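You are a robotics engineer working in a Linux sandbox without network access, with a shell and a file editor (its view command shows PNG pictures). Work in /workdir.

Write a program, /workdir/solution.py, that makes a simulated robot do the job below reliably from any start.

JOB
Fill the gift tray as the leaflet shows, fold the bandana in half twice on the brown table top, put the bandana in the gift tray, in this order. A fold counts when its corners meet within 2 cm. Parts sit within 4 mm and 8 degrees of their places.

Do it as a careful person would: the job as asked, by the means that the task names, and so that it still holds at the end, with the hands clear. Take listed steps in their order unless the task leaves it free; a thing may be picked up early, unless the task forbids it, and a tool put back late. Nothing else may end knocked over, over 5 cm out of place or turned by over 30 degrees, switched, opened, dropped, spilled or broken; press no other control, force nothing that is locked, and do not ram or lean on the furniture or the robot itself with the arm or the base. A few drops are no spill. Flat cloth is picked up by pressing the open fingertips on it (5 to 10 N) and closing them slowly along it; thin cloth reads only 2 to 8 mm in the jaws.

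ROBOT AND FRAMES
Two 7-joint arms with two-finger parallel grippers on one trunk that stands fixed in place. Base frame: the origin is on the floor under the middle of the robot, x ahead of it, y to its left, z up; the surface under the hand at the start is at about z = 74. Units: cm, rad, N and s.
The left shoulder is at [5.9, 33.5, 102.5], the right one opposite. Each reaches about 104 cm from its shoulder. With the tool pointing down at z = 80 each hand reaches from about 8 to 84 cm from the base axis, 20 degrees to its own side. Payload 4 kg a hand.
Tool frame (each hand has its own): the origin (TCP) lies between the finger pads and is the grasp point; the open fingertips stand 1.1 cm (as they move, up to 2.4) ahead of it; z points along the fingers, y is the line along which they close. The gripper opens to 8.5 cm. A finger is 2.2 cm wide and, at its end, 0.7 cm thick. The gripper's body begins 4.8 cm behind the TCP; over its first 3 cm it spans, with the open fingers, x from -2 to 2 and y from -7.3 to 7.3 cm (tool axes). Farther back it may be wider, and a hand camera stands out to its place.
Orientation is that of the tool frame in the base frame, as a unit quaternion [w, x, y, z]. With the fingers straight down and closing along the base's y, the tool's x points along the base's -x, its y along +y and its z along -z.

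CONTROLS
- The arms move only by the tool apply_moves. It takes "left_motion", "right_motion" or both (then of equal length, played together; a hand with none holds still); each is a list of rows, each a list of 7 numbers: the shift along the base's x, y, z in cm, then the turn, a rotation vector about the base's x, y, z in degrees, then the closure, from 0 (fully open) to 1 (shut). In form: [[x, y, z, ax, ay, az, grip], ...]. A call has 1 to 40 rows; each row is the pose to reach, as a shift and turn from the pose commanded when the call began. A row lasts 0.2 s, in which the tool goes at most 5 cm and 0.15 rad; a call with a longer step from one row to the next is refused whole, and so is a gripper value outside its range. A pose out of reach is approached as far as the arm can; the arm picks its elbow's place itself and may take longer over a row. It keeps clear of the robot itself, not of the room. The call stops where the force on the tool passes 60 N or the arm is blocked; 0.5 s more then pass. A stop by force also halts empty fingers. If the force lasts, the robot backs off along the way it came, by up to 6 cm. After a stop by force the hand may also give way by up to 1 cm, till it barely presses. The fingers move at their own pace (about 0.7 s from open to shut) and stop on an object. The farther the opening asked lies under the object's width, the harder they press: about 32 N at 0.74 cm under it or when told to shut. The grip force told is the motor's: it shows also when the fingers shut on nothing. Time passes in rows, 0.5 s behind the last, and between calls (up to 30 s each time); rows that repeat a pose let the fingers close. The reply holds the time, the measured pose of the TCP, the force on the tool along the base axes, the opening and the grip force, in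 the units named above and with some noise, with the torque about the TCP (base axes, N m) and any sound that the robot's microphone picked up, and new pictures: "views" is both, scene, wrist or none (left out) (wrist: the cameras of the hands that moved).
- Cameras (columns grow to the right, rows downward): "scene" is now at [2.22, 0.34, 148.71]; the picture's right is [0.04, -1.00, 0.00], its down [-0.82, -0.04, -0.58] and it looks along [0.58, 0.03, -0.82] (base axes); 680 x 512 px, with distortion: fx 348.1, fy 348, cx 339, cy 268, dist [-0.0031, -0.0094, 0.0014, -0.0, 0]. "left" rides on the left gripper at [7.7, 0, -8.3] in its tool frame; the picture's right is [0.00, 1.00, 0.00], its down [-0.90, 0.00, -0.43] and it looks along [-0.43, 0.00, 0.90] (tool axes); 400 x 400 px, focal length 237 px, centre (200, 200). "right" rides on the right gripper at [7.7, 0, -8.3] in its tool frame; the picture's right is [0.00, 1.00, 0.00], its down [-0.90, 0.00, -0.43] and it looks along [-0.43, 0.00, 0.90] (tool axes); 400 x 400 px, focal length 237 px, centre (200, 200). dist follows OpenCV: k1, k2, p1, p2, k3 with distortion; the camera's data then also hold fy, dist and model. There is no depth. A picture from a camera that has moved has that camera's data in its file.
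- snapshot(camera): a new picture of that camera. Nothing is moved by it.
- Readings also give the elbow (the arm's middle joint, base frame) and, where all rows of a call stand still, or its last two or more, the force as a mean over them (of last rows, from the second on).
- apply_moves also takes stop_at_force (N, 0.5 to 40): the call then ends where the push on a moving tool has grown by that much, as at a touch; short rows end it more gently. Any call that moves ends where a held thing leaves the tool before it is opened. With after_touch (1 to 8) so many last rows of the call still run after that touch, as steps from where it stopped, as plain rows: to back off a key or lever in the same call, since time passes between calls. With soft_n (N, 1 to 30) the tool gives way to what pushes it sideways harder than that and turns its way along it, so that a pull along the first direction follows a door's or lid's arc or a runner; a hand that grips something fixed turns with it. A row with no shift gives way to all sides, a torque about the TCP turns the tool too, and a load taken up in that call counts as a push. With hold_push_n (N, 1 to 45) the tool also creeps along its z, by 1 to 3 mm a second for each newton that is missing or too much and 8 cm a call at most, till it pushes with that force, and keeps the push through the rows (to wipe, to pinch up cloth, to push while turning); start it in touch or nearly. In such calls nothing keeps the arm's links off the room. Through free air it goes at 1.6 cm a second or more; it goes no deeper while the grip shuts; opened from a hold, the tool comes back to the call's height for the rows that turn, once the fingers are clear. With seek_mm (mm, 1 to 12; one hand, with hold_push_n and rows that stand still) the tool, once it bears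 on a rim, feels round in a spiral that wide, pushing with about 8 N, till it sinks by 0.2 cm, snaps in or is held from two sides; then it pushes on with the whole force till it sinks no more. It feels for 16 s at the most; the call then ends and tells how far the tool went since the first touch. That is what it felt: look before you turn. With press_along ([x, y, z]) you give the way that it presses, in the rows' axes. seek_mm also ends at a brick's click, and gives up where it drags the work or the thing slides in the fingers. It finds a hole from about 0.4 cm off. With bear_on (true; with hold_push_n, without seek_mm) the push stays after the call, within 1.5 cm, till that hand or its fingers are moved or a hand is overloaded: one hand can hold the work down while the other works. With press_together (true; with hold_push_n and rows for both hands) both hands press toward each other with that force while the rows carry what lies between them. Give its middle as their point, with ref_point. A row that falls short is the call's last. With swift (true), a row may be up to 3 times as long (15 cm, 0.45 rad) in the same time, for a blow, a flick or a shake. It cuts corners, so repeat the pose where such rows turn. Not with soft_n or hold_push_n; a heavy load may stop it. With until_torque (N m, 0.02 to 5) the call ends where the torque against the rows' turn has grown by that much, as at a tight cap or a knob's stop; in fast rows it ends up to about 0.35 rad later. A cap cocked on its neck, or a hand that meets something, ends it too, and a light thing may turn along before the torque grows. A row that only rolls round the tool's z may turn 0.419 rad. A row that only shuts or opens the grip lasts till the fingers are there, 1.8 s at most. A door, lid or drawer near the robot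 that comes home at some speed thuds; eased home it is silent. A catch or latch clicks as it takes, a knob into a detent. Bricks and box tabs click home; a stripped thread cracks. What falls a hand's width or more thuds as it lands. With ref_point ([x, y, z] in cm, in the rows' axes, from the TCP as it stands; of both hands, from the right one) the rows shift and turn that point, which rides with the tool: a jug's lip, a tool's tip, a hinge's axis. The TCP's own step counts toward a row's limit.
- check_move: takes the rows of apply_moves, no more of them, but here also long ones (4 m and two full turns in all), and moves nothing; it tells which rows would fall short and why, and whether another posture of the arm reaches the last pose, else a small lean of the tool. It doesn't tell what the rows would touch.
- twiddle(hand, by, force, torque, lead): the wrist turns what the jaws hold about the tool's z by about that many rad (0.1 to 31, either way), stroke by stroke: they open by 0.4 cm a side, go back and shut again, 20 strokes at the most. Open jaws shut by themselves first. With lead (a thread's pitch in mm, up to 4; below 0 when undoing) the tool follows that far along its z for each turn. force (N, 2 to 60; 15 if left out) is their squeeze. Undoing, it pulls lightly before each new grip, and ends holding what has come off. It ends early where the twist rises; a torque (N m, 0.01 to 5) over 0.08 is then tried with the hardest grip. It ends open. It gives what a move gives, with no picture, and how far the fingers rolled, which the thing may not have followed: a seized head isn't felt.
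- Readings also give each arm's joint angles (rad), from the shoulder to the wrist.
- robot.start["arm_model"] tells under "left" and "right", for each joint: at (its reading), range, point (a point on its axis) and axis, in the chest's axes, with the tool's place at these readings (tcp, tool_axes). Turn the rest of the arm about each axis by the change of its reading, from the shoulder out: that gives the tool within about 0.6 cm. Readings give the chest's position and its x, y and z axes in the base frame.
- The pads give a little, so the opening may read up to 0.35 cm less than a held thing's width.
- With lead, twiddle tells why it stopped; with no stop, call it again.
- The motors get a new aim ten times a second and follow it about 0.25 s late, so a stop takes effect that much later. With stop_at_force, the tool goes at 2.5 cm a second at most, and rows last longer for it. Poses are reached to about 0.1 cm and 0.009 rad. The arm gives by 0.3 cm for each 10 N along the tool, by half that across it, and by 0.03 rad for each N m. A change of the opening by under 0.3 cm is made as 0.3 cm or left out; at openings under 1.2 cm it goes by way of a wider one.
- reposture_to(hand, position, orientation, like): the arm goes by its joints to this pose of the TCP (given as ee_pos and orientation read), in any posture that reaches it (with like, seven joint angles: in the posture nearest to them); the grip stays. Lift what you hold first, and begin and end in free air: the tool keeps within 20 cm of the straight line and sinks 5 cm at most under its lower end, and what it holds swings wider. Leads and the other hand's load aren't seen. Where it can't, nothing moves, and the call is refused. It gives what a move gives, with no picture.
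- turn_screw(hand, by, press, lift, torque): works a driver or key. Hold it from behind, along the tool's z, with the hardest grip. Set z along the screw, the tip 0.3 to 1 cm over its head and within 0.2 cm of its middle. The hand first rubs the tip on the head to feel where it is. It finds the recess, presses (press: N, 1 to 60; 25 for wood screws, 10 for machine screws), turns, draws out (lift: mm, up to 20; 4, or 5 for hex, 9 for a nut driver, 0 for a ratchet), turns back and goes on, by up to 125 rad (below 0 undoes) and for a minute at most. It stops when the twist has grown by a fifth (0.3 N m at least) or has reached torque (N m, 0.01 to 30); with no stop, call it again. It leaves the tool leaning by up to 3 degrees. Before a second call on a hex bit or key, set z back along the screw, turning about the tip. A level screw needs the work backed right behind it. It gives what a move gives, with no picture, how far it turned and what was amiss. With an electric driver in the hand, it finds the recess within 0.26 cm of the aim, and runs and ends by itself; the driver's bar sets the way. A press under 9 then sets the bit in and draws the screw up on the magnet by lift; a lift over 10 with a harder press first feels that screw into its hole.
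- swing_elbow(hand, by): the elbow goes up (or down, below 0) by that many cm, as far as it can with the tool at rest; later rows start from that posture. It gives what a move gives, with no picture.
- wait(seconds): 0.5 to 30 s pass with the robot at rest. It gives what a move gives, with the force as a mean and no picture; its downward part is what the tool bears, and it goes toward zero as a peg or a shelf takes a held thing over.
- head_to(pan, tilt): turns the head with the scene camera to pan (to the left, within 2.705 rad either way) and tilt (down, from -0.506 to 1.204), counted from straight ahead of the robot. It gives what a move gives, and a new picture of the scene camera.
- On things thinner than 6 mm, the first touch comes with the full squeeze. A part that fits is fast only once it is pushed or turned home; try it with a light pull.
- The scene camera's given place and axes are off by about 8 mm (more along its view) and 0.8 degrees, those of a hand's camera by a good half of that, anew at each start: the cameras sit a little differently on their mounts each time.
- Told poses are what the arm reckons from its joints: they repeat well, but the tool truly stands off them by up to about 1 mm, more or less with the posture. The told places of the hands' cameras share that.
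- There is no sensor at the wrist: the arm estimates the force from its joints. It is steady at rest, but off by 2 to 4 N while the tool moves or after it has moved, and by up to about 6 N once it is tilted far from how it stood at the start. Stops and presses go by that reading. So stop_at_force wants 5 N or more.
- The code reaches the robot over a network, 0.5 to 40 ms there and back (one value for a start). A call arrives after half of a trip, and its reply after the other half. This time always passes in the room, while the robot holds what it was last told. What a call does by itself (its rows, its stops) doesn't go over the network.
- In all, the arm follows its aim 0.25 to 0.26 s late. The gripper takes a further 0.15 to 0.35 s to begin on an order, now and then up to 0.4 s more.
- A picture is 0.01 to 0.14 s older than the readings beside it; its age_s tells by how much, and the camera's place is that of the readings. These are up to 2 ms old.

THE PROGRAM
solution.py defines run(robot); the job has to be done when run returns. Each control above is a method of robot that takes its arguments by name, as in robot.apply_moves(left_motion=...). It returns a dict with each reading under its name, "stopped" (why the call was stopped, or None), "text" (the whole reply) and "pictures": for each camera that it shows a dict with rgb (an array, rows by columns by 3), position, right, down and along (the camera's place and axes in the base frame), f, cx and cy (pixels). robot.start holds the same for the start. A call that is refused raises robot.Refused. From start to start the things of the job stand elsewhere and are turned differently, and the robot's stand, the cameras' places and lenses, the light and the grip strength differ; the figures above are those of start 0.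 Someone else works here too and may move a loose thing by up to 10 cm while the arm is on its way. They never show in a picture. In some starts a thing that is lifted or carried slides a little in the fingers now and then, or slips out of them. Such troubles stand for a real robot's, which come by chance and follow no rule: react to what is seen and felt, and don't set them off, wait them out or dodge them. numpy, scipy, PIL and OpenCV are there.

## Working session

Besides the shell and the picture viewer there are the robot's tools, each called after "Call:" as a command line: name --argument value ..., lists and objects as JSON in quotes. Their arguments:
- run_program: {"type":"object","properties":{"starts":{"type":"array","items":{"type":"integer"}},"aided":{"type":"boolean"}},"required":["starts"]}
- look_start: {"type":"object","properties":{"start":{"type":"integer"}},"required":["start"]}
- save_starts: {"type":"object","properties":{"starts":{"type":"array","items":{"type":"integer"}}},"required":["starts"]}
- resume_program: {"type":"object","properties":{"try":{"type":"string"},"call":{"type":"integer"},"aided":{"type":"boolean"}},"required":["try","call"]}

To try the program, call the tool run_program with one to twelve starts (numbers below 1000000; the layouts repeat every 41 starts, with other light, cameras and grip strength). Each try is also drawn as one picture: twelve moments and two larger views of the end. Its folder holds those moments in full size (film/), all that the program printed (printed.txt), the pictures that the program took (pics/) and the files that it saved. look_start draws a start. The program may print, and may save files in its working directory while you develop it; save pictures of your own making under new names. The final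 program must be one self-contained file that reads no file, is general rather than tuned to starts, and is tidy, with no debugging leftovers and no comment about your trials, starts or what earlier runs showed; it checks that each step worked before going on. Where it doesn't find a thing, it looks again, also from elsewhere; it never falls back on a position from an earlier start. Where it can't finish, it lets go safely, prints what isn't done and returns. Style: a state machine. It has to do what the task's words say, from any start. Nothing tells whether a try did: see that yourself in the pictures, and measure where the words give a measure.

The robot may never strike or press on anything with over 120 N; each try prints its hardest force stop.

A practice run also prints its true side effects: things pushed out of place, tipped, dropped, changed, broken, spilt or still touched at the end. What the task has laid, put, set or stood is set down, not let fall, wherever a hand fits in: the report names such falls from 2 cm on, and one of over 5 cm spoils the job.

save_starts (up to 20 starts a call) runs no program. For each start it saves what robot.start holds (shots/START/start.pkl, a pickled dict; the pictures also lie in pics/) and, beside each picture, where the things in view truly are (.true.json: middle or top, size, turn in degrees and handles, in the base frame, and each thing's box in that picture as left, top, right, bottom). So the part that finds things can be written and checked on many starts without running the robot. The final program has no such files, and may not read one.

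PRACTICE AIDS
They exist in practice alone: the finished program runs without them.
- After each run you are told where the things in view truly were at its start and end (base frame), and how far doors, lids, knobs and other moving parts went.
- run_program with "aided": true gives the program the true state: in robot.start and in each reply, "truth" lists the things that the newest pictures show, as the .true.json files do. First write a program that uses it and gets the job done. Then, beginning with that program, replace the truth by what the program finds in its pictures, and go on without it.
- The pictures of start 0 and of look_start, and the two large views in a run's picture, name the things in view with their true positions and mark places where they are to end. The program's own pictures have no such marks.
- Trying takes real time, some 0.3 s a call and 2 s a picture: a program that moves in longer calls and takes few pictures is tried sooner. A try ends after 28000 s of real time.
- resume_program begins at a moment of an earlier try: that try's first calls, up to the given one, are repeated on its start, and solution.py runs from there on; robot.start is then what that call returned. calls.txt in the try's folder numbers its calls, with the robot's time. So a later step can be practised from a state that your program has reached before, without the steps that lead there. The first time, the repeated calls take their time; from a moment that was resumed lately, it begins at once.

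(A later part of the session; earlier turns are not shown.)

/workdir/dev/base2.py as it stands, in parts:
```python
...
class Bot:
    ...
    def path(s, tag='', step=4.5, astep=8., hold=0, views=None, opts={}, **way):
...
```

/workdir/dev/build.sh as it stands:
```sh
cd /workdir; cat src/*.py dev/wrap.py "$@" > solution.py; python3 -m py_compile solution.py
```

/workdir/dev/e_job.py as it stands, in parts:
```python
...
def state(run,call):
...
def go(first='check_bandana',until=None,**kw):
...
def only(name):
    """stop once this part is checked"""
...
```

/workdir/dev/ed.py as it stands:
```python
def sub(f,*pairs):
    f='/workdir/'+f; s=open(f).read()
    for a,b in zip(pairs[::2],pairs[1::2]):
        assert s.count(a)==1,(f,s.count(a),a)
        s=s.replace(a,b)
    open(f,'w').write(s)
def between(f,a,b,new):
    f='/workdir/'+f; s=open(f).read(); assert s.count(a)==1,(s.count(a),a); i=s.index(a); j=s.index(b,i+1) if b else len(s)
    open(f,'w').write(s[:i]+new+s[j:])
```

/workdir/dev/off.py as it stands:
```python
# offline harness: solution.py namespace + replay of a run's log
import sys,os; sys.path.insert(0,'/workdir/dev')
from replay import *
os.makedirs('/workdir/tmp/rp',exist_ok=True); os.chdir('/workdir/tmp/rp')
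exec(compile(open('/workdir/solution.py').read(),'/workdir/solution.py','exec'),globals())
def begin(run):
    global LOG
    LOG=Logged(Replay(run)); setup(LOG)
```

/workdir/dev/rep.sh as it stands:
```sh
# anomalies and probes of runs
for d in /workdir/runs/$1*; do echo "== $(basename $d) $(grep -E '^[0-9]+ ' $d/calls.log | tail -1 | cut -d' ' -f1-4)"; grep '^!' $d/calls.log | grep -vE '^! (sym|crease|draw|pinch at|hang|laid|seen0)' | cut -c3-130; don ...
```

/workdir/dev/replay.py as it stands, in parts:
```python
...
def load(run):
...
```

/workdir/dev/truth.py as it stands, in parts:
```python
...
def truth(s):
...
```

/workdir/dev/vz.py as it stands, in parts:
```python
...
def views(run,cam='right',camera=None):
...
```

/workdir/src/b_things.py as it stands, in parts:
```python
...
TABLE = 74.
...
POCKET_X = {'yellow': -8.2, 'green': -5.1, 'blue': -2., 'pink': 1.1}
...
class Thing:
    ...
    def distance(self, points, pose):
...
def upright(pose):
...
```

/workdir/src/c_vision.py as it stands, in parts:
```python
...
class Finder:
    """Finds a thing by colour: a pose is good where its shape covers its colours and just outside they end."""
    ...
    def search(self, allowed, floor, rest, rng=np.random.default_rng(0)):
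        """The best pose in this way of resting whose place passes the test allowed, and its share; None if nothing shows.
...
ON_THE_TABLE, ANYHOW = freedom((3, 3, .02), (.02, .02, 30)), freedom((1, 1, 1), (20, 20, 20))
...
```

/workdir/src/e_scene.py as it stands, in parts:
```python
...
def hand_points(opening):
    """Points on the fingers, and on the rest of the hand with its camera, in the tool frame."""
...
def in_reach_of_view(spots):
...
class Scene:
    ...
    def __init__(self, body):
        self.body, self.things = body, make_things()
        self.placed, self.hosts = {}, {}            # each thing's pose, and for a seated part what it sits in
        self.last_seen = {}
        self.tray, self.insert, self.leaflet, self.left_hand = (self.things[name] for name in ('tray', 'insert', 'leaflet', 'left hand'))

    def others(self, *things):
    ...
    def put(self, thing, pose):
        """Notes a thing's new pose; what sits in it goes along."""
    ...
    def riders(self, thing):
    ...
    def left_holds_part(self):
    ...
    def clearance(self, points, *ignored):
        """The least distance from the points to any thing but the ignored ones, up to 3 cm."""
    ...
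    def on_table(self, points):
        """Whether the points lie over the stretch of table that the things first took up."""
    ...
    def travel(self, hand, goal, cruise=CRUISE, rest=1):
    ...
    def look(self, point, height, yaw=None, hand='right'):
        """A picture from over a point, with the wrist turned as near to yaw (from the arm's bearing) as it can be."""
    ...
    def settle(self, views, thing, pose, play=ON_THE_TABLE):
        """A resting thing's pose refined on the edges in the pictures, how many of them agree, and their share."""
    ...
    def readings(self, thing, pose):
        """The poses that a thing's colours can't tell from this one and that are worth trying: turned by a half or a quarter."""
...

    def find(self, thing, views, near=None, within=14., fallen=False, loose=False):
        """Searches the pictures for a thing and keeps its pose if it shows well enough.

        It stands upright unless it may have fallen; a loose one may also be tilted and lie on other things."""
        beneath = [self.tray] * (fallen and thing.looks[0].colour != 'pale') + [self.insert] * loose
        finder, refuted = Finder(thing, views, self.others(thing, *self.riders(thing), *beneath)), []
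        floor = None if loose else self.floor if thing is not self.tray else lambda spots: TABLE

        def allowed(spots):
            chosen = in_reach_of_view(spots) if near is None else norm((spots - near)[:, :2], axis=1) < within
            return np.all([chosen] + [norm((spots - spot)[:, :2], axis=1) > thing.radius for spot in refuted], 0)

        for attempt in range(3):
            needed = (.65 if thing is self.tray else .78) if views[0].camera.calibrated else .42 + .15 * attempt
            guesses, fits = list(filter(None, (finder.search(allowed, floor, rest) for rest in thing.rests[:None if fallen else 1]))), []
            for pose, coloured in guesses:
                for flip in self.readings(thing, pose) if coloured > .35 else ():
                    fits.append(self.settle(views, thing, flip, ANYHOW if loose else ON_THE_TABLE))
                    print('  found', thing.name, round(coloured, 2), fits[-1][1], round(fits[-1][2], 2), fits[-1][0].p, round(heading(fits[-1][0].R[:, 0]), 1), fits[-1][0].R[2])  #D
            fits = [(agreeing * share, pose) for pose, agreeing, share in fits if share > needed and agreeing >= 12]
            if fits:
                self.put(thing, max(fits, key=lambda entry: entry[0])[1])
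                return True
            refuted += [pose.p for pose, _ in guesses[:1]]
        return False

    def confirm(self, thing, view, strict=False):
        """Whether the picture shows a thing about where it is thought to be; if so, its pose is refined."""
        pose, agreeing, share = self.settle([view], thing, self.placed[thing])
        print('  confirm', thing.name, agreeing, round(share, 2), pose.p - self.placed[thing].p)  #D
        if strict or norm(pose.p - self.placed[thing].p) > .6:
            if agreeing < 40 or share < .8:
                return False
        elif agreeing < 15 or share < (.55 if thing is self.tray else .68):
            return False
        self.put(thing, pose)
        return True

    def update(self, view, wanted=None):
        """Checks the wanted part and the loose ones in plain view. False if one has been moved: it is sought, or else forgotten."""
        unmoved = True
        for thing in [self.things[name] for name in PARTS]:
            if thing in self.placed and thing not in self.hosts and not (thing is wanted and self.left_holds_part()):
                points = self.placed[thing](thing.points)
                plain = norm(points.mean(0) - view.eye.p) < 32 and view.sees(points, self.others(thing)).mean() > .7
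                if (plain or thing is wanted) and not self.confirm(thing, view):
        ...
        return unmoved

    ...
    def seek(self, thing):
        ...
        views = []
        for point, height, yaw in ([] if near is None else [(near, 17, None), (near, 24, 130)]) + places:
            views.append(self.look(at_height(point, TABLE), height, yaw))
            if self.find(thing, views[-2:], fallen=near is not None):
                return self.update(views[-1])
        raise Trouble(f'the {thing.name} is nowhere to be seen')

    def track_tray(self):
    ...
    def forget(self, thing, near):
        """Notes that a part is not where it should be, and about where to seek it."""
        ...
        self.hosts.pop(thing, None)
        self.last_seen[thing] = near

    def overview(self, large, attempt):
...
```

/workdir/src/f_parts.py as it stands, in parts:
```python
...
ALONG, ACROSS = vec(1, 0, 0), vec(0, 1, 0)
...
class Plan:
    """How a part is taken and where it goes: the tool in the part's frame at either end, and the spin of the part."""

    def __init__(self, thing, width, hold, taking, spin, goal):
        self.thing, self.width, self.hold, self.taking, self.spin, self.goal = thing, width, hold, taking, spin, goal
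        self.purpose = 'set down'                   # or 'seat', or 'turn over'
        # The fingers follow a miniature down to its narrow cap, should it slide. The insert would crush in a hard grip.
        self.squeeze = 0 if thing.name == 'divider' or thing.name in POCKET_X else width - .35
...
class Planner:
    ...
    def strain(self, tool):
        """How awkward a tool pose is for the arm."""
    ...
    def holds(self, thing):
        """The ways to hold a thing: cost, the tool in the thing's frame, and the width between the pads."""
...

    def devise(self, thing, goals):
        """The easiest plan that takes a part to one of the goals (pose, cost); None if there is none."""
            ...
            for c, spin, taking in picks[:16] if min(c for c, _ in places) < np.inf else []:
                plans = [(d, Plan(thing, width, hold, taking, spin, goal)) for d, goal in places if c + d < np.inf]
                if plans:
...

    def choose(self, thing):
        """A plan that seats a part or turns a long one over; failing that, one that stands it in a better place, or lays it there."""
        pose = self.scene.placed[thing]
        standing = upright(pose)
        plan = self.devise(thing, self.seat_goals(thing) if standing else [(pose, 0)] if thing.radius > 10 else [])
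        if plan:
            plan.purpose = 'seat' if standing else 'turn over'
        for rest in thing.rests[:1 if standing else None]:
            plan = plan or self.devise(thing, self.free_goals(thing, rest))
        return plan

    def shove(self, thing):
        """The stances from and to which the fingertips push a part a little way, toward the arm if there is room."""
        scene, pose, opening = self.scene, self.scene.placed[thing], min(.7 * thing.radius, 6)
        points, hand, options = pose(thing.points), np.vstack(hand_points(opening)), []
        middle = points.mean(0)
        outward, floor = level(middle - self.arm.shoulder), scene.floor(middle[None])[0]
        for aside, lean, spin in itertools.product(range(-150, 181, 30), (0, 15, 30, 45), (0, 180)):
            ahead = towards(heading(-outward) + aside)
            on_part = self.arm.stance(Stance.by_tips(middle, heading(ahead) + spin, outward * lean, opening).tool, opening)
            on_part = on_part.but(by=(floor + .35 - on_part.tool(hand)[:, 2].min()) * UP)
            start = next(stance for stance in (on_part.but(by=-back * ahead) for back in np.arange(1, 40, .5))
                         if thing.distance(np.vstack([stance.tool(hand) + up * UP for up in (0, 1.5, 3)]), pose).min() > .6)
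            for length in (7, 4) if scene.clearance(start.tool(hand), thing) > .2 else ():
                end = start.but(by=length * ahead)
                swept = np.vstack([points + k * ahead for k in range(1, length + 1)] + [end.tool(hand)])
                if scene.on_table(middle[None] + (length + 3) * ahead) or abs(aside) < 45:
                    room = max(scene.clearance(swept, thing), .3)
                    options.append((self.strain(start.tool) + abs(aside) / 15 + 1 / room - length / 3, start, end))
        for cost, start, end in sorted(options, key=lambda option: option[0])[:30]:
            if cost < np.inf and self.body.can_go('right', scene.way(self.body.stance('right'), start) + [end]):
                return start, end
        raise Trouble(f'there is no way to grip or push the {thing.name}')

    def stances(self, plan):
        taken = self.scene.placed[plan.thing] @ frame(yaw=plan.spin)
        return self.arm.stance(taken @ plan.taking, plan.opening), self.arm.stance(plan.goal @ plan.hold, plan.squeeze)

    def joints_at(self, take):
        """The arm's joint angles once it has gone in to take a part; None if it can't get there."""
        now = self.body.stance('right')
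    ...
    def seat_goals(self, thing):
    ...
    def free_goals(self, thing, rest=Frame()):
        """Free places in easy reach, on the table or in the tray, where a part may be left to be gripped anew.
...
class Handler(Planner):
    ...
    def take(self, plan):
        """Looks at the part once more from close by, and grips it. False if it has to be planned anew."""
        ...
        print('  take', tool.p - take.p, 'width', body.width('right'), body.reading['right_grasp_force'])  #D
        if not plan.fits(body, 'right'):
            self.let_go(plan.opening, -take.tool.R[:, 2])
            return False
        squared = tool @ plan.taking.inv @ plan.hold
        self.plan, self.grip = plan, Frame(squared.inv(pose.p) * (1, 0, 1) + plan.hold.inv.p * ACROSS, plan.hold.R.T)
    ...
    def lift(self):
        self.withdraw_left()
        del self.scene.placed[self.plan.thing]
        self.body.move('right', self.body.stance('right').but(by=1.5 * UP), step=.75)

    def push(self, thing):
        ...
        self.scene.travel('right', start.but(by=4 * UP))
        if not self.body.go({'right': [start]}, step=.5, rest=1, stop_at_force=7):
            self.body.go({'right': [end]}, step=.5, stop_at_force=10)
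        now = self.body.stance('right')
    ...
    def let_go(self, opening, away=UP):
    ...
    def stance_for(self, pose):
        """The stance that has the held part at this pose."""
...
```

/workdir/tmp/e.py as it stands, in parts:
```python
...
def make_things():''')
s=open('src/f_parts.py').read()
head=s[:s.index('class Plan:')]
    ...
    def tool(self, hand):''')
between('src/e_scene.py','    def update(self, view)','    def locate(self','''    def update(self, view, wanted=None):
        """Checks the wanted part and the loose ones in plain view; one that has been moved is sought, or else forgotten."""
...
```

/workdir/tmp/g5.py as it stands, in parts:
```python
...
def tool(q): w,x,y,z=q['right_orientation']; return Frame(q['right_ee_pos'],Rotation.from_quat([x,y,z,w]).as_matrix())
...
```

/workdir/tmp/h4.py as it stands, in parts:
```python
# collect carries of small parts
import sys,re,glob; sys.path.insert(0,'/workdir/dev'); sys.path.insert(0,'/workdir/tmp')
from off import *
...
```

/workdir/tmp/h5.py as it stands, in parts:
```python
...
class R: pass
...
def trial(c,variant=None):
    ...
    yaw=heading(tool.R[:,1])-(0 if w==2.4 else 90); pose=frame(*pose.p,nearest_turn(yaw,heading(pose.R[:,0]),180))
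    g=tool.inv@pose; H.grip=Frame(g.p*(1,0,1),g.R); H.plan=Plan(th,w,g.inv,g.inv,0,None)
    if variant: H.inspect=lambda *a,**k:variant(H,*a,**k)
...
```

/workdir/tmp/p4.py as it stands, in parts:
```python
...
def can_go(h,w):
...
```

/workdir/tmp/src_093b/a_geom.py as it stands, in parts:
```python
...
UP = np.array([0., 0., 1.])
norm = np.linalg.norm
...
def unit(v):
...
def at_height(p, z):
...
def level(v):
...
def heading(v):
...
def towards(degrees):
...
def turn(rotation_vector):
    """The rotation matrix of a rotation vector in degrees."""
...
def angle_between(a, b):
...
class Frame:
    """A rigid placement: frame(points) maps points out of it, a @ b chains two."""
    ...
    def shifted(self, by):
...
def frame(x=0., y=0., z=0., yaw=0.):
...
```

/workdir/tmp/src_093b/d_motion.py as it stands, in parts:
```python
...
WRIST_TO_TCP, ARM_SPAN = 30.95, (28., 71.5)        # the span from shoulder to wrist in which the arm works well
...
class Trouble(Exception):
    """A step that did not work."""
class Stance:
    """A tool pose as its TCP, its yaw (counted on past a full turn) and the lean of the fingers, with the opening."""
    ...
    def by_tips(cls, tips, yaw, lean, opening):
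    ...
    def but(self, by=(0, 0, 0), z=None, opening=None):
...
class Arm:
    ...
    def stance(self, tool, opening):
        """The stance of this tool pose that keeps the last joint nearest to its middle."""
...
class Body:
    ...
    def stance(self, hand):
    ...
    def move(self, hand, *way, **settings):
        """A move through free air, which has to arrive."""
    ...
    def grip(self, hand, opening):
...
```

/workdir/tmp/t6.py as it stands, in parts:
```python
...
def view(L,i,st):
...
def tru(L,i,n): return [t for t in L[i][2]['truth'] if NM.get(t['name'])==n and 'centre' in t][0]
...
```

```bash
cd /workdir; sh dev/build.sh dev/e_job.py; python3 tmp/q4.py 121_start232 121_start232 196 pink 198,200 198,200,202 | cut -c1-170
```

```text
  found pink 0.86 93 0.76 [ 57.21 -66.95  78.68] 68.1 [ 0.28 -0.92  0.27]
  found pink 0.86 95 0.85 [ 57.36 -66.71  78.9 ] -107.6 [-0.22  0.94  0.27]
  found pink 0.84 100 0.67 [ 57.6  -66.75  79.6 ] -118.9 [-0.73  0.66  0.19]
== [198, 200] True (array([ 55.02, -66.13,  79.58]), 74) [54.9, -66.4, 79.4] 67 1.7s
  found pink 0.82 153 0.77 [ 57.41 -66.53  78.9 ] -102.7 [-0.35  0.9   0.25]
  found pink 0.78 157 0.77 [ 57.63 -66.93  79.77] -106.3 [-0.2   0.98  0.08]
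  found pink 0.82 154 0.78 [ 57.41 -66.5   78.91] -102.1 [-0.36  0.9   0.25]
  found pink 0.93 125 0.74 [ 54.27 -66.02  80.06] -106.3 [-0.21 -0.96 -0.17]
  found pink 0.95 125 0.74 [ 54.37 -66.03  79.95] 74.0 [ 0.21  0.98 -0.03]
  found pink 0.91 137 0.8 [ 54.32 -66.04  80.11] -106.4 [-0.2  -0.97 -0.15]
== [198, 200, 202] True (array([ 56.71, -66.67,  79.74]), 98) [54.9, -66.4, 79.4] 67 6.8s
```

View /workdir/tmp/m.png

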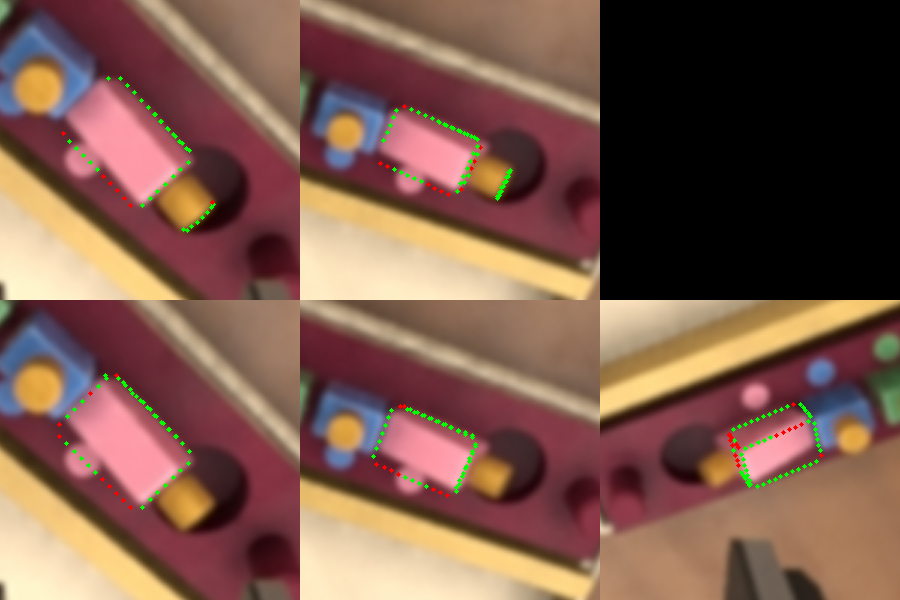

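```bash
cd /workdir; cat > tmp/e1.py <<'EOF'
import sys; sys.path.insert(0,'/workdir/dev')
from ed import *
between('src/e_scene.py','    def find(self, thing, views','    def confirm(self','''    def find(self, thing, views, near=None, within=14., fallen=False):
        """Searches the pictures for a thing, upright unless it may have fallen, and keeps its pose if it shows well enough."""
        open_tray = [self.tray] if fallen and thing.looks[0].colour != 'pale' else []
        finder, refuted = Finder(thing, views, self.others(thing, *self.riders(thing), *open_tray)), []
        floor = self.floor if thing is not self.tray else lambda spots: TABLE

        def allowed(spots):
            chosen = in_reach_of_view(spots) if near is None else norm((spots - near)[:, :2], axis=1) < within
            return np.all([chosen] + [norm((spots - spot)[:, :2], axis=1) > thing.radius for spot in refuted], 0)

        for attempt in range(3):
            needed = (.65 if thing is self.tray else .78) if views[0].camera.calibrated else .42 + .15 * attempt
            guesses, fits = list(filter(None, (finder.search(allowed, floor, rest) for rest in thing.rests[:None if fallen else 1]))), []
            for pose, coloured in guesses:
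                for flip in self.readings(thing, pose) if coloured > .35 else ():
                    fits.append(self.settle(views, thing, flip))
                    print('  found', thing.name, round(coloured, 2), fits[-1][1], round(fits[-1][2], 2), fits[-1][0].p, round(heading(fits[-1][0].R[:, 0]), 1), fits[-1][0].R[2])  #D
            fits = [(agreeing * share, pose) for pose, agreeing, share in fits if share > needed and agreeing >= 12]
            if fits:
                self.put(thing, max(fits, key=lambda entry: entry[0])[1])
                return True
            refuted += [pose.p for pose, _ in guesses[:1]]
        return False

    def find_askew(self, thing, views, near):
        """Searches the pictures for a part that lies tilted or on top of other things. Its pose is then known only roughly."""
        finder, fits = Finder(thing, views, self.others(thing, self.insert, *[self.tray] * (thing.looks[0].colour != 'pale'))), []
        guesses = (finder.search(lambda spots: norm((spots - near)[:, :2], axis=1) < 16, None, rest) for rest in thing.rests[:3] * 2)
        for guess, coloured in filter(None, guesses):
            middle = guess @ Frame(thing.solids[0].mid * UP)
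            rolls = [middle @ frame(yaw=angle) @ middle.inv @ guess for angle in ((0, 45, 90, 135) if thing.name in POCKET_X else ())]
            for start in rolls or self.readings(thing, guess):
                pose, agreeing, share = self.settle(views, thing, start, ANYHOW)
                points = pose(thing.points)
                print('  askew', thing.name, round(coloured, 2), agreeing, round(share, 2), pose(thing.solids[0].mid), pose.R[2], round(self.clearance(points, self.insert), 2))  #D
                if coloured > .5 and share > .55 and points[:, 2].min() > TABLE - .5 and self.clearance(points, self.insert) > -.45:
                    fits.append((agreeing * share * coloured, pose))
        if fits:
            pose = max(fits, key=lambda entry: entry[0])[1]
            if thing.radius < 10 and not upright(pose):     # a small part's roll hardly shows: it is taken to lie at its widest
                top, across = pose.R[:, 2], unit(np.cross(UP, pose.R[:, 2]))
                pose = Frame(pose.p, np.c_[across, np.cross(top, across), top])
            self.placed[thing], self.askew = pose, thing
            print('! askew', thing.name, pose(thing.solids[0].mid), pose.R[2])  #D
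        return bool(fits)

''')
sub('src/e_scene.py',
'''        self.last_seen = {}
''','''        self.last_seen, self.askew = {}, None       # where a lost part was, and a part whose pose is known only roughly
''',
'''        for point, height, yaw in ([] if near is None else [(near, 17, None), (near, 24, 130)]) + places:
''','''        for point, height, yaw in ([] if near is None else [(near, 17, 180), (near, 24, 100), (near, 20, 260)]) + places:
''',
'''        raise Trouble(f'the {thing.name} is nowhere to be seen')
''','''        if near is None or not self.find_askew(thing, views[:3], near):
            raise Trouble(f'the {thing.name} is nowhere to be seen')
''',
'''            if thing in self.placed and thing not in self.hosts and not (thing is wanted and self.left_holds_part()):
''','''            if thing in self.placed and thing not in self.hosts and thing is not self.askew and not (thing is wanted and self.left_holds_part()):
''',
'''        self.last_seen[thing] = near
''','''        self.last_seen[thing], self.askew = near, None if thing is self.askew else self.askew
''')
sub('src/f_parts.py',
'''        standing = upright(pose)
        plan = self.devise(thing, self.seat_goals(thing) if standing else [(pose, 0)] if thing.radius > 10 else [])
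''','''        standing = upright(pose)
        if thing is self.scene.askew:
            return self.devise(thing, self.free_goals(thing, min(thing.rests[:3], key=lambda rest: angle_between(rest.R[2], pose.R[2]))))
        plan = self.devise(thing, self.seat_goals(thing) if standing else [(pose, 0)] if thing.radius > 10 else [])
''')
EOF
python3 tmp/e1.py; sh dev/build.sh dev/e_job.py; sed -i 's/r=sc.find(t,V,np.array(u\[.centre.\])+(2,2,0),fallen=True,loose=len(V)>1)/near=np.array(u["centre"])+(2,2,0); r=sc.find(t,V,near,fallen=True) or sc.find_askew(t,V,near)/' tmp/q4.py; python3 tmp/q4.py 121_start232 121_start232 196 pink 198,200,202 | cut -c1-170; sed -n 1,166p src/a_geom.py | grep -nE "^def |^class |    def "
```

```text
  askew pink 0.77 149 0.76 [ 55.76 -66.36  79.56] [-0.23  0.94  0.27] 0.07
  askew pink 0.77 132 0.72 [ 55.8  -66.52  79.74] [0.86 0.48 0.17] 0.08
  askew pink 0.77 149 0.9 [ 55.6 -66.4  79.1] [ 0.96 -0.    0.29] 0.1
  askew pink 0.77 151 0.64 [ 56.04 -66.31  80.35] [ 0.76 -0.53  0.37] 0.03
  askew pink 0.79 150 0.76 [ 55.77 -66.36  79.6 ] [-0.23  0.94  0.25] 0.07
  askew pink 0.79 157 0.68 [ 55.97 -66.34  80.11] [0.09 0.99 0.09] 0.03
  askew pink 0.79 140 0.76 [ 55.87 -66.36  79.98] [0.94 0.28 0.17] 0.06
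  askew pink 0.79 136 0.65 [ 55.98 -66.36  80.36] [ 0.82 -0.55  0.17] 0.05
  askew pink 0.78 151 0.77 [ 55.85 -66.42  79.74] [-0.21  0.96  0.16] 0.07
  askew pink 0.78 151 0.65 [ 55.95 -66.34  80.13] [0.09 0.99 0.1 ] 0.06
  askew pink 0.78 146 0.79 [ 55.9  -66.37  79.97] [0.95 0.28 0.13] 0.02
  askew pink 0.78 135 0.65 [ 55.98 -66.33  80.37] [ 0.84 -0.51  0.17] 0.02
  askew pink 0.76 154 0.78 [ 55.72 -66.33  79.34] [ 0.34 -0.9   0.27] 0.14
  askew pink 0.76 138 0.68 [ 55.66 -66.27  79.19] [-0.8  -0.54  0.27] 0.07
  askew pink 0.76 152 0.92 [ 55.6  -66.39  79.09] [-0.96  0.    0.29] 0.11
  askew pink 0.76 153 0.65 [ 55.57 -65.93  78.98] [-0.61  0.69  0.38] 0.26
  askew pink 0.78 158 0.79 [ 55.74 -66.36  79.38] [-0.33  0.91  0.25] 0.12
  askew pink 0.78 156 0.68 [ 55.98 -66.34  80.1 ] [0.08 0.99 0.07] 0.02
  askew pink 0.78 150 0.82 [ 55.85 -66.39  79.9 ] [0.96 0.24 0.17] 0.08
  askew pink 0.78 135 0.65 [ 55.98 -66.36  80.36] [ 0.81 -0.55  0.18] 0.06
  askew pink 0.84 137 0.61 [ 55.91 -66.21  79.64] [-0.67  0.72  0.19] 0.09
  askew pink 0.84 165 0.72 [ 55.79 -66.12  79.4 ] [0.08 0.96 0.28] 0.12
  askew pink 0.84 130 0.69 [ 55.65 -66.29  79.16] [0.82 0.5  0.29] 0.08
  askew pink 0.84 149 0.9 [ 55.6  -66.39  79.1 ] [ 0.96 -0.    0.29] 0.11
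! askew pink [ 55.6  -66.39  79.1 ] [0.   0.96 0.29]
== [198, 200, 202] True (array([ 54.9 , -66.21,  79.32]), 73) [54.9, -66.4, 79.4] 67 11.8s
17:def vec(*values):
21:def unit(v):
25:def at_height(p, z):
29:def at_level(points, z):
33:def level(v):
37:def heading(v):
41:def towards(degrees):
45:def turn(rotation_vector):
50:def turn_of(matrix):
54:def angle_between(a, b):
58:def nearest_turn(angle, reference, period=360):
62:class Frame:
65:    def __init__(self, p=(0, 0, 0), R=np.eye(3)):
68:    def __call__(self, points):
71:    def __matmul__(self, other):
75:    def inv(self):
78:    def shifted(self, by):
81:    def turned(self, rotation_vector):
86:def frame(x=0., y=0., z=0., yaw=0.):
90:class Solid:
93:    def __init__(self, x, y, size, z0, z1, colour=None, bore=0.):
99:    def distance(self, points):
108:    def hides(self, points, eye, grow=0.):
120:    def grown(self, by):
124:    def skin(self, step):
126:        def spread(half):
144:def line(a, b, step=.3):
152:def circle(x, y, z, diameter):
158:def rectangle(x, y, z, size):
163:def box_edges(size, z0, z1):
```

```bash
cd /workdir; cat > tmp/e1.py <<'EOF'
import sys; sys.path.insert(0,'/workdir/dev')
from ed import *
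between('src/e_scene.py','''        if fits:
            pose = max(fits, key=lambda entry: entry[0])[1]
            if thing.radius < 10''','    def confirm(self','''        if fits:
            self.placed[thing], self.askew = max(fits, key=lambda entry: entry[0])[1], thing
            print('! askew', thing.name, self.placed[thing](thing.solids[0].mid), self.placed[thing].R[2])  #D
        return bool(fits)

''')
sub('src/e_scene.py','''            middle = guess @ Frame(thing.solids[0].mid * UP)
            rolls = [middle @ frame(yaw=angle) @ middle.inv @ guess for angle in ((0, 45, 90, 135) if thing.name in POCKET_X else ())]
            for start in rolls or self.readings(thing, guess):
''','''            for start in [guess @ frame(yaw=roll) for roll in (0, 45, 90, 135)] if thing.name in POCKET_X else self.readings(thing, guess):
''')
between('src/f_parts.py','    def choose(self, thing):','    def stances(self, plan):','''    def choose(self, thing):
        """A plan that seats a part or turns a long one over; failing that, one that stands it in a better place, or lays it there."""
        pose, plan = self.scene.placed[thing], None
        standing = upright(pose)
        if standing and thing is not self.scene.askew:
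            plan = self.devise(thing, self.seat_goals(thing), 'seat')
        elif not standing and thing.radius > 10:
            plan = self.devise(thing, [(pose, 0)], 'turn over')
        for rest in thing.rests[:1 if standing else None]:
            plan = plan or self.devise(thing, self.free_goals(thing, rest), 'set down')
        return plan

    def pushes(self, thing):
        """The pushes that keep a part on the table and off the other things: a cost, the point pushed, the direction and the length.

        A push is good if it leaves the part in reach and with room around it. Pushed at an end, a long part turns."""
        scene, pose, box = self.scene, self.scene.placed[thing], thing.solids[0]
        wrists = np.array([hold((0, 0, -WRIST_TO_TCP)) for _, hold, _ in self.holds(thing) if (pose.R @ hold.R)[2, 2] < -.7] or [box.mid])
        points, below = thing.points[::2], [scene.insert] * (thing is scene.askew)
        least, long = min(scene.clearance(pose(points), thing, *below) - .05, .4), thing.radius > 10
        for end, aside, length in itertools.product((0, -1, 1) if long else (0,), range(0, 360, 90 if long else 30), (2.5, 4.5, 7)):
            point, pivot = (pose(box.mid * UP + end * share * box.half[0] * ALONG) for share in (.85, -.45))
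            ahead = towards(heading(pose.R[:, 0]) + aside)
            rate = np.degrees(np.cross(point - pivot, ahead)) * UP / max(norm(point - pivot), 1) ** 2
            way = [Frame(pivot, turn(rate * k)) @ Frame(-pivot) @ pose if end else pose.shifted(k * ahead) for k in np.linspace(0, length, 6)[1:]]
            rooms = [scene.clearance(step(points), thing, *below) for step in way]
            nearer = ahead @ level(point - self.arm.shoulder) < -.7
            if (aside % 180 or not end) and min(rooms) > least and (nearer or scene.on_table(point[None] + (length + 3) * ahead)):
                span = norm(way[-1](wrists) - self.arm.shoulder, axis=1).min()
                yield max(span - 56, 0) + 3 / max(rooms[-1], .1) - length / 5, point, ahead, length

    def shove(self, thing):
        """The stances from and to which the fingertips push a part a little way."""
        scene, pose, options = self.scene, self.scene.placed[thing], []
        for cost, point, ahead, length in sorted(self.pushes(thing), key=lambda push: push[0])[:24]:
            opening = min(.7 * thing.radius, 6) * (norm(point - pose(thing.solids[0].mid * UP)) < 1)
            hand, outward = np.vstack(hand_points(opening)), level(point - self.arm.shoulder)
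            heights = [scene.floor(point[None])[0] + .35] + [point[2]] * (thing is scene.askew)
            for lean, spin, z in itertools.product((0, 15, 30, 45), (0, 180), heights):
                on_part = self.arm.stance(Stance.by_tips(point, heading(ahead) + spin, outward * lean, opening).tool, opening)
                on_part = on_part.but(by=(z - on_part.tool(hand)[:, 2].min()) * UP)
                start = next(stance for stance in (on_part.but(by=-back * ahead) for back in np.arange(1, 40, .5))
                             if thing.distance(np.vstack([stance.tool(hand) + up * UP for up in (0, 1.5, 3)]), pose).min() > .6)
                way = [start.but(by=k * ahead) for k in np.linspace(0, length + .7, 4)]
                if self.strain(start.tool) < np.inf and all(scene.clearance(stance.tool(hand), thing) > .2 for stance in way):
                    options.append((cost + self.strain(start.tool) / 3, start, way[-1]))
        for _, start, end in sorted(options, key=lambda option: option[0])[:30]:
            if self.body.can_go('right', scene.way(self.body.stance('right'), start) + [end]):
                return start, end
        raise Trouble(f'there is no way to grip or push the {thing.name}')

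''')
sub('src/f_parts.py',
'''    def __init__(self, thing, width, hold, taking, spin, goal):
        self.thing, self.width, self.hold, self.taking, self.spin, self.goal = thing, width, hold, taking, spin, goal
        self.purpose = 'set down'                   # or 'seat', or 'turn over'
''','''    def __init__(self, thing, width, hold, taking, spin, goal, purpose):
        self.thing, self.width, self.hold, self.taking, self.spin, self.goal = thing, width, hold, taking, spin, goal
        self.purpose = purpose                      # 'seat', 'set down' or 'turn over'
''',
"def devise(self, thing, goals):","def devise(self, thing, goals, purpose='seat'):",
"Plan(thing, width, hold, taking, spin, goal)) for","Plan(thing, width, hold, taking, spin, goal, purpose)) for",
'''        if not plan.fits(body, 'right'):
            self.let_go(plan.opening, -take.tool.R[:, 2])
            return False
''','''        if not (body.holds('right') if thing is scene.askew else plan.fits(body, 'right')):
            self.let_go(plan.opening, -take.tool.R[:, 2])
            if thing is scene.askew:
                scene.forget(thing, pose.p)
            return False
''',
'''        del self.scene.placed[self.plan.thing]
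''','''        self.scene.forget(self.plan.thing, self.body.tool('right').p)
''')
EOF
python3 tmp/e1.py; sed -i 's/Plan(th,w,g.inv,g.inv,0,None)/Plan(th,w,g.inv,g.inv,0,None,"seat")/' tmp/h5.py; cat >> dev/e_job.py <<'EOF'
def spill(name,x,y,z,lean=0,toward=0):
    """test only: a part is let fall over a place of the tray"""
    H=J.handler; t=scene.things[name]
    for k in range(4):
        plan=H.choose(t)
        if H.take(plan): break
    H.lift(); p=scene.placed[scene.tray]((x,y,z)); s=H.stance_for(plan.goal); s=Stance(p,s.yaw,lean*towards(toward),s.opening); scene.travel('right',s); body.grip('right',5); H.grip=None; body.move('right',s.but(by=8*UP,opening=5),rest=2)
    scene.forget(t,p); body.view('right'); print('! spilled',name,LOG.truth[name])
def three(name):
    for h,y in ((17,180),(24,100),(20,260)): scene.look(at_height(scene.last_seen[scene.things[name]],TABLE),h,y); print('! look',name,LOG.n)
EOF
sh dev/build.sh dev/e_job.py; cat > tmp/p3.py <<'EOF'
import sys,time; sys.path.insert(0,'/workdir/tmp')
from t6 import *
import off
run,key,name=sys.argv[1],int(sys.argv[2]),sys.argv[3]
L=load(run); off.begin(run); off.state(run,key); J=off.J; sc=J.scene; H=J.handler; t=sc.things[name]
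for _,_,r in L[:key+1]: J.body.reading={**J.body.reading,**r}
if len(sys.argv)>4: sc.find_askew(t,[view(L,int(i),pickle.load(open(f'/workdir/runs/{run}/states.pkl','rb'))[key]) for i in sys.argv[4].split(',')],np.array(tru(L,int(sys.argv[4].split(',')[0]),name)['centre']))
print({k.name:np.round(p.p[:2]).tolist() for k,p in sc.placed.items()},sc.placed[t].R[:,0],sc.table)
t0=time.time(); p=H.choose(t); print(p and (p.purpose,p.goal.p,p.goal.R[2]),time.time()-t0)
for c,pt,a,l in sorted(H.pushes(t),key=lambda q:q[0])[:8]: print(round(c,1),pt,round(heading(a)),l)
t0=time.time(); s,e=H.shove(t); print(s.p,e.p,s.lean,s.opening,time.time()-t0)
EOF
python3 tmp/p3.py 121_start229 43 divider; python3 tmp/p3.py 121_start232 196 pink 198,200,202 | grep -v '^  askew'
```

```text
! askew pink [ 55.6  -66.39  79.1 ] [ 0.96 -0.    0.29]
{'tray': [59.0, -56.0], 'leaflet': [87.0, -45.0], 'pot': [45.0, -34.0], 'gold ring': [46.0, -26.0], 'silver ring': [75.0, -15.0], 'divider': [58.0, -63.0], 'insert': [57.0, -67.0], 'yellow': [65.0, -69.0], 'green': [62.0, -68.0], 'blue': [59.0, -67.0], 'pink': [57.0, -67.0]} [ 0.28 -0.07  0.96] [[ 43.45 -77.09]
 [104.57  30.82]]
  plan pink 19.9 [-0.92  0.    4.54] lean [ 51.11 -13.78] [-20.   0.] yaw 165 180
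('set down', array([ 58., -20.,  74.]), array([0., 0., 1.])) 5.053406476974487
-0.4 [ 55.6  -66.39  79.1 ] -105 7
-0.0 [ 55.6  -66.39  79.1 ] -135 7
0.5 [ 55.6  -66.39  79.1 ] 165 4.5
0.6 [ 55.6  -66.39  79.1 ] 165 7
0.9 [ 55.6  -66.39  79.1 ] 165 2.5
1.5 [ 55.6  -66.39  79.1 ] 135 2.5
2.7 [ 55.6  -66.39  79.1 ] -105 4.5
2.7 [ 55.6  -66.39  79.1 ] -165 2.5
[ 56.36 -63.49  81.56] [ 54.4  -70.94  81.56] [0. 0.] 1.009554357129917 1.452042818069458Traceback (most recent call last):
  File "/workdir/tmp/p3.py", line 8, in <module>
    print({k.name:np.round(p.p[:2]).tolist() for k,p in sc.placed.items()},sc.placed[t].R[:,0],sc.table)
                                                                           ~~~~~~~~~^^^
KeyError: <off.Thing object at 0x7fbcb3b6bed0>
```

```bash
cd /workdir; python3 tmp/p3.py 121_start229 45 divider; sed -n '/STATE find_parts/,$p' runs/121_start229/calls.log | sed -n '/STATE recover/,$p' | head -50 | cut -c1-170
```

```text
{'insert': [69.0, -0.0], 'tray': [62.0, -37.0], 'leaflet': [93.0, -16.0], 'green': [60.0, -6.0], 'blue': [58.0, -1.0], 'pink': [57.0, -14.0], 'yellow': [53.0, 0.0], 'pot': [51.0, 8.0], 'gold ring': [54.0, -8.0], 'silver ring': [50.0, -12.0], 'divider': [83.0, 2.0]} [-0.23  0.97  0.  ] [[ 48.27 -53.7 ]
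 [107.29  52.81]]
None 1.7028656005859375
16.5 [86.64 -6.45 74.59] -167 7
21.0 [86.64 -6.45 74.59] -167 4.5
21.2 [82.54 10.84 74.59] 13 7
21.5 [84.59  2.2  74.59] -167 7
24.0 [82.54 10.84 74.59] 13 4.5
24.4 [84.59  2.2  74.59] -167 4.5
24.4 [82.54 10.84 74.59] -167 7
24.9 [86.64 -6.45 74.59] -167 2.5
[89.39 -5.95 76.89] [81.9  -7.73 76.89] [42.67 14.3 ] 0 0.7104032039642334
STATE recover divider 0
33 apply t71.0 r135  r[1] [80.43 -4.47 89.31] F[0.6, 0.1, 0.3] w4.32 g0.0 q[ 0.7  0.9 -1.2] 
34 apply t72.8 r137  r[6] [80.47 -4.5  96.36] F[-0.3, -1.9, 1.8] w4.32 g0.1 q[ 0.7  1.1 -1.3] 
35 repos t73.5 r137 hand=left [-0.43  0.34  0.84  1.71 -0.26  1.22  0.3 ] 
36 repos t78.8 r143 hand=right[-0.41  0.34  0.87  1.72 -0.27  1.22  0.3 ] 
37 apply t81.8 r147  r[12] [ 62.3  -36.83  97.94] F[0.2, 1.2, 0.0] w4.32 g0.0 q[ 0.7  1.4 -0.7] 
38 snaps t0.0 r148 camera=right 
  confirm tray 84 0.99 [ 0.01  0.03 -0.01]
STATE find_parts divider 0
39 apply t85.0 r152  r[9] [75.01 -6.62 89.98] F[0.2, -1.5, 0.7] w4.32 g0.1 q[ 0.6  1.  -1.1] 
40 snaps t0.0 r153 camera=right 
  found divider 0.91 42 0.38 [84.77  1.74 74.  ] -86.1 [-0.  0.  1.]
  found divider 0.98 90 0.9 [82.84  1.79 74.6 ] 103.4 [0. 1. 0.]
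  found divider 0.91 52 0.51 [83.94  0.7  75.3 ] 98.8 [-0.13  0.    0.99]
  found divider 0.94 57 0.6 [83.08  1.08 76.6 ] 102.8 [0. 0. 1.]
  confirm divider 89 0.89 [ 0.  0. -0.]
STATE fetch_tray divider 0
STATE next_part divider 0
STATE take_part divider 1
STATE push_part divider 0
41 apply t94.4 r167  r[17] [88.39  4.01 80.46] F[-0.2, -2.7, 0.2] w5.88 g0.2 q[0.2 0.4 0.2] 
42 apply t96.3 r170 stop_at_force=7 r[9] [88.37  3.94 78.45] F[-1.8, -1.7, 1.1] w5.88 g0.0 q[0.2 0.3 0.2] stopped in row 7 (right hand): the force on the tool changed by 
43 apply t98.0 r171  r[5] [89.31  4.37 85.46] F[0.4, -2.7, -0.1] w5.88 g0.0 q[0.2 0.5 0.2] 
! pushed divider [88.37  3.92 76.48] [88.37  3.94 78.45] [40.98 18.59]
STATE take_part divider 2
44 apply t100.3 r174  r[9] [77.6  -0.65 89.96] F[0.1, 0.0, -0.1] w5.88 g0.0 q[0.3 1.1 0.1] 
45 snaps t0.0 r175 camera=right 
  found divider 0.97 36 0.3 [85.47  1.38 74.  ] 103.3 [-0. -0.  1.]
  found divider 0.99 122 1.0 [82.84  1.78 74.59] 103.4 [0. 1. 0.]
  found divider 0.9 33 0.3 [84.6  3.9 75.3] 101.9 [-0.13 -0.    0.99]
  found divider 0.96 34 0.28 [85.2   0.24 76.6 ] 103.4 [-0. -0.  1.]
  confirm divider 122 1.0 [ 0.    0.   -0.01]
STATE push_part divider 1
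46 apply t106.9 r185  r[10] [87.83  3.7  80.46] F[-0.6, -2.5, 1.4] w5.88 g0.2 q[0.2 0.3 0.2] 
47 apply t109.2 r189 stop_at_force=7 r[9] [87.88  3.72 76.59] F[-3.6, -2.1, 2.0] w5.88 g0.4 q[0.1 0.3 0.2] 
48 apply t112.5 r195 stop_at_force=10 r[14] [81.59  0.82 76.41] F[1.3, -1.0, 0.8] w5.88 g0.2 q[-0.   0.   0.3] 
49 apply t114.0 r197  r[5] [82.44  1.26 83.3 ] F[0.5, -2.7, -0.3] w5.88 g0.0 q[0.1 0.2 0.3] 
! pushed divider [87.91  3.7  76.48] [81.59  0.82 76.41] [40.98 18.59]
STATE take_part divider 3
50 apply t116.1 r200  r[8] [71.28 -3.61 90.03] F[-1.2, 0.5, 0.7] w5.88 g0.1 q[0.3 0.9 0.2] 
51 snaps t0.0 r200 camera=right 
  found divider 0.94 25 0.21 [80.2   0.18 74.  ] 114.7 [0. 0. 1.]
  found divider 0.97 122 1.0 [78.17 -0.96 74.59] 114.7 [0. 1. 0.]
  found divider 0.88 33 0.28 [79.21  1.51 75.3 ] 112.8 [-0.13  0.    0.99]
  found divider 0.84 19 0.16 [78.88  1.44 76.6 ] 114.7 [-0.  0.  1.]
  confirm divider 122 1.0 [ 0.    0.   -0.01]
  confirm insert 277 0.98 [-0.    0.01 -0.  ]
  confirm green 79 0.98 [-0.03 -0.01 -0.  ]
STATE push_part divider 2
52 apply t121.5 r209  r[6] [82.61  1.07 80.56] F[0.5, -0.6, 0.1] w5.88 g0.0 q[0.2 0.7 0.2] 
```

```bash
cd /workdir; python3 - <<'EOF'
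import sys; sys.path.insert(0,'/workdir/dev')
from ed import *
sub('src/f_parts.py',"""        if not self.body.go({'right': [start]}, step=.5, rest=1, stop_at_force=7):
            self.body.go({'right': [end]}, step=.5, stop_at_force=10)""","""        if not self.body.go({'right': [start]}, step=.5, rest=1, stop_at_force=9):
            self.body.go({'right': [end]}, step=.5, stop_at_force=12)""")
EOF
sh dev/build.sh dev/e_job.py; cat > tmp/queue.txt <<'EOF'
state('121_start229',45); only('divider')
state('121_start207',134); spill('pot',0,-4,7,35,90); three('pot'); spill('silver ring',4,-9,7,40,0); three('silver ring'); spill('gold ring',2.8,12,8.5); three('gold ring')
EOF
```

```text
(no output)
```

Call:
resume_program --try "121_start229" --call 45 --aided true

```text
start 229: the program ran to its end; ended at 232 s after 60 calls; force stops 0; side effects: none; picture: runs/122_start229/film.png
truly, at the start (base frame, cm): gift tray middle [66.5, -36.8, 75.5], turned -18.0 degrees; divider bar middle [82.8, 1.7, 75.8], turned -77.0 degrees; velvet insert middle [69.4, -0.4, 77.3], turned -70.0 degrees; yellow miniature middle [52.8, 0.1, 76.5], turned 79.0 degrees; green miniature middle [59.7, -6.4, 76.5], turned -10.0 degrees; blue miniature middle [57.8, -0.6, 76.5], turned -94.0 degrees; pink miniature middle [57.4, -14.4, 76.5], turned 97.0 degrees; hand cream pot middle [50.8, 7.6, 75.6], turned 108.0 degrees; gold scarf ring middle [54.3, -7.6, 74.7], turned -176.0 degrees; silver scarf ring middle [49.7, -12.0, 74.7], turned 96.0 degrees; bandana middle [69.4, 32.8, 74.2], its own corners [[50.8, 46.1, 74.2], [55.6, 14.7, 74.1], [87.9, 18.7, 74.3], [83.4, 51.4, 74.1]], 94% lying open; brown table top top [80.5, 2.0, 74.0], turned -90.0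 degrees; gift tray top [65.3, -40.4, 74.4], turned -18.0 degrees
truly, at the end (base frame, cm): gift tray middle [62.8, -36.8, 75.5], turned -18.0 degrees; divider bar middle [64.9, -30.3, 76.2], turned -18.0 degrees; velvet insert middle [69.0, -0.1, 77.3], turned -72.0 degrees; yellow miniature middle [52.8, 0.1, 76.5], turned 79.0 degrees; green miniature middle [59.7, -6.4, 76.5], turned -10.0 degrees; blue miniature middle [57.8, -0.6, 76.5], turned -94.0 degrees; pink miniature middle [57.4, -14.4, 76.5], turned 97.0 degrees; hand cream pot middle [50.8, 7.6, 75.6], turned 108.0 degrees; gold scarf ring middle [54.3, -7.6, 74.7], turned -176.0 degrees; silver scarf ring middle [49.7, -12.0, 74.7], turned 96.0 degrees; bandana middle [69.4, 32.8, 74.2], its own corners [[50.8, 46.1, 74.2], [55.6, 14.7, 74.1], [87.9, 18.7, 74.3], [83.4, 51.4, 74.1]], 94% lying open; brown table top top [80.5, 2.0, 74.0], turned -90.0 degrees; gift tray top [61.6, -40.4, 74.4], turned -18.0 degrees; leaflet middle [100.7, -15.8, 87.3], turned -88.0 degrees
ok
! END insert -5.44 25.96 -0.40 yellow 3.00 -15.35 -2.60 green 8.22 -10.79 -2.60 blue -0.99 -10.81 -2.60 pink 8.92 -15.45 -2.60 pot -17.70 -14.93 -2.60 gold ring -5.80 -16.30 -4.20 silver ring -3.04 -22.03 -5.70 | cloth 46.1 at -15.2 72.1 top 76.0 real 240
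```

Call:
resume_program --try "121_start207" --call 134 --aided true

```text
start 207: the program ran to its end; ended at 312 s after 53 calls; force stops 0; side effects: none; picture: runs/123_start207/film.png
truly, at the start (base frame, cm): gift tray middle [57.9, -38.5, 75.5], turned 36.0 degrees; divider bar middle [71.0, -6.2, 75.8], turned -79.0 degrees; velvet insert middle [60.9, -7.8, 77.3], turned 102.0 degrees; yellow miniature middle [45.5, -16.4, 76.5], turned -23.0 degrees; green miniature middle [59.6, 6.5, 76.5], turned -171.0 degrees; blue miniature middle [46.6, -8.0, 76.5], turned 9.0 degrees; pink miniature middle [78.3, -12.3, 76.5], turned -88.0 degrees; hand cream pot middle [45.3, -1.7, 75.6], turned 156.0 degrees; gold scarf ring middle [52.1, 4.0, 74.7], turned -161.0 degrees; silver scarf ring middle [52.9, -16.5, 74.7], turned 4.0 degrees; bandana middle [62.0, 34.3, 74.2], its own corners [[40.8, 42.9, 74.2], [52.7, 13.5, 74.1], [83.2, 24.7, 74.3], [71.4, 55.6, 74.1]], 94% lying open; brown table top top [75.5, 2.0, 74.0], turned -90.0 degrees; gift tray top [60.2, -41.6, 74.4], turned 36.0 degrees
truly, at the end (base frame, cm): gift tray middle [58.0, -38.0, 75.5], turned 36.0 degrees; divider bar middle [54.1, -32.5, 76.2], turned 36.0 degrees; velvet insert middle [51.7, -29.0, 77.7], turned 36.0 degrees; yellow miniature middle [45.0, -33.7, 79.1], turned 36.0 degrees; green miniature middle [47.5, -32.0, 79.1], turned -144.0 degrees; blue miniature middle [50.0, -30.2, 79.1], turned 35.0 degrees; pink miniature middle [52.6, -28.4, 79.1], turned -144.0 degrees; hand cream pot middle [60.9, -39.1, 76.0], turned 165.0 degrees; gold scarf ring middle [55.7, -26.7, 77.9], turned 5.0 degrees; silver scarf ring middle [68.6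, -43.3, 75.1], turned 17.0 degrees; bandana middle [62.0, 34.3, 74.2], its own corners [[40.8, 42.9, 74.2], [52.7, 13.5, 74.1], [83.2, 24.7, 74.3], [71.4, 55.6, 74.1]], 94% lying open; brown table top top [75.5, 2.0, 74.0], turned -90.0 degrees; gift tray top [60.2, -41.1, 74.4], turned 36.0 degrees
ok
! END divider 0.08 -0.19 -0.00 insert 0.19 0.12 -0.00 pot -3.24 -13.58 -2.20 gold ring -3.80 -0.49 -1.00 silver ring -3.12 -21.50 -5.30 | cloth 46.1 at 45.7 60.0 top 76.0 real 89
```

```bash
cd /workdir; sh dev/rep.sh 122; sh dev/rep.sh 123; grep spilled runs/123*/calls.log
```

```text
== 122_start229 60 snaps t0.0 r240
job state('121_start229',45); only('divider')
pushed divider [89.39 -5.95 76.89] [81.86 -7.79 76.59] [42.67 14.3 ]
pushed divider [77.27 10.47 77.12] [82.38  9.89 77.28] [25.93 15.09]
pushed divider [83.59 -8.6  77.12] [80.52 -7.83 77.22] [28.31  9.93]
handed over divider 3.6 [-0.5, -2.2, 1.7]
END insert -5.44 25.96 -0.40 yellow 3.00 -15.35 -2.60 green 8.22 -10.79 -2.60 blue -0.99 -10.81 -2.60 pink 8.92 -15.45 -2.60 pot
== 123_start207 53 snaps t0.0 r90
job state('121_start207',134); spill('pot',0,-4,7,35,90); three('pot'); spill('silver ring',4,-9,7,40,0); three('silver ring'); 
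spilled pot {'name': 'hand cream pot', 'centre': [60.9, -39.1, 76.0], 'size': [3.2, 3.2, 3.3], 'yaw': 165.0, 'tilt': 0, 'foot_to
look pot 13
look pot 15
look pot 17
spilled silver ring {'name': 'silver scarf ring', 'centre': [68.6, -43.3, 75.1], 'size': [2.6, 2.6, 1.5], 'yaw': 17.0, 'tilt': 0
look silver ring 30
look silver ring 32
look silver ring 35
spilled gold ring {'name': 'gold scarf ring', 'centre': [55.7, -26.7, 77.9], 'size': [2.6, 2.6, 1.5], 'yaw': 5.0, 'tilt': 90, 'f
look gold ring 48
look gold ring 50
look gold ring 53
END divider 0.08 -0.19 -0.00 insert 0.19 0.12 -0.00 pot -3.24 -13.58 -2.20 gold ring -3.80 -0.49 -1.00 silver ring -3.12 -21.50 
! spilled pot {'name': 'hand cream pot', 'centre': [60.9, -39.1, 76.0], 'size': [3.2, 3.2, 3.3], 'yaw': 165.0, 'tilt': 0, 'foot_top_z': [74.4, 77.7]}
! spilled silver ring {'name': 'silver scarf ring', 'centre': [68.6, -43.3, 75.1], 'size': [2.6, 2.6, 1.5], 'yaw': 17.0, 'tilt': 0, 'foot_top_z': [74.4, 75.9]}
! spilled gold ring {'name': 'gold scarf ring', 'centre': [55.7, -26.7, 77.9], 'size': [2.6, 2.6, 1.5], 'yaw': 5.0, 'tilt': 90, 'foot_top_z': [76.5, 79.3]}
```

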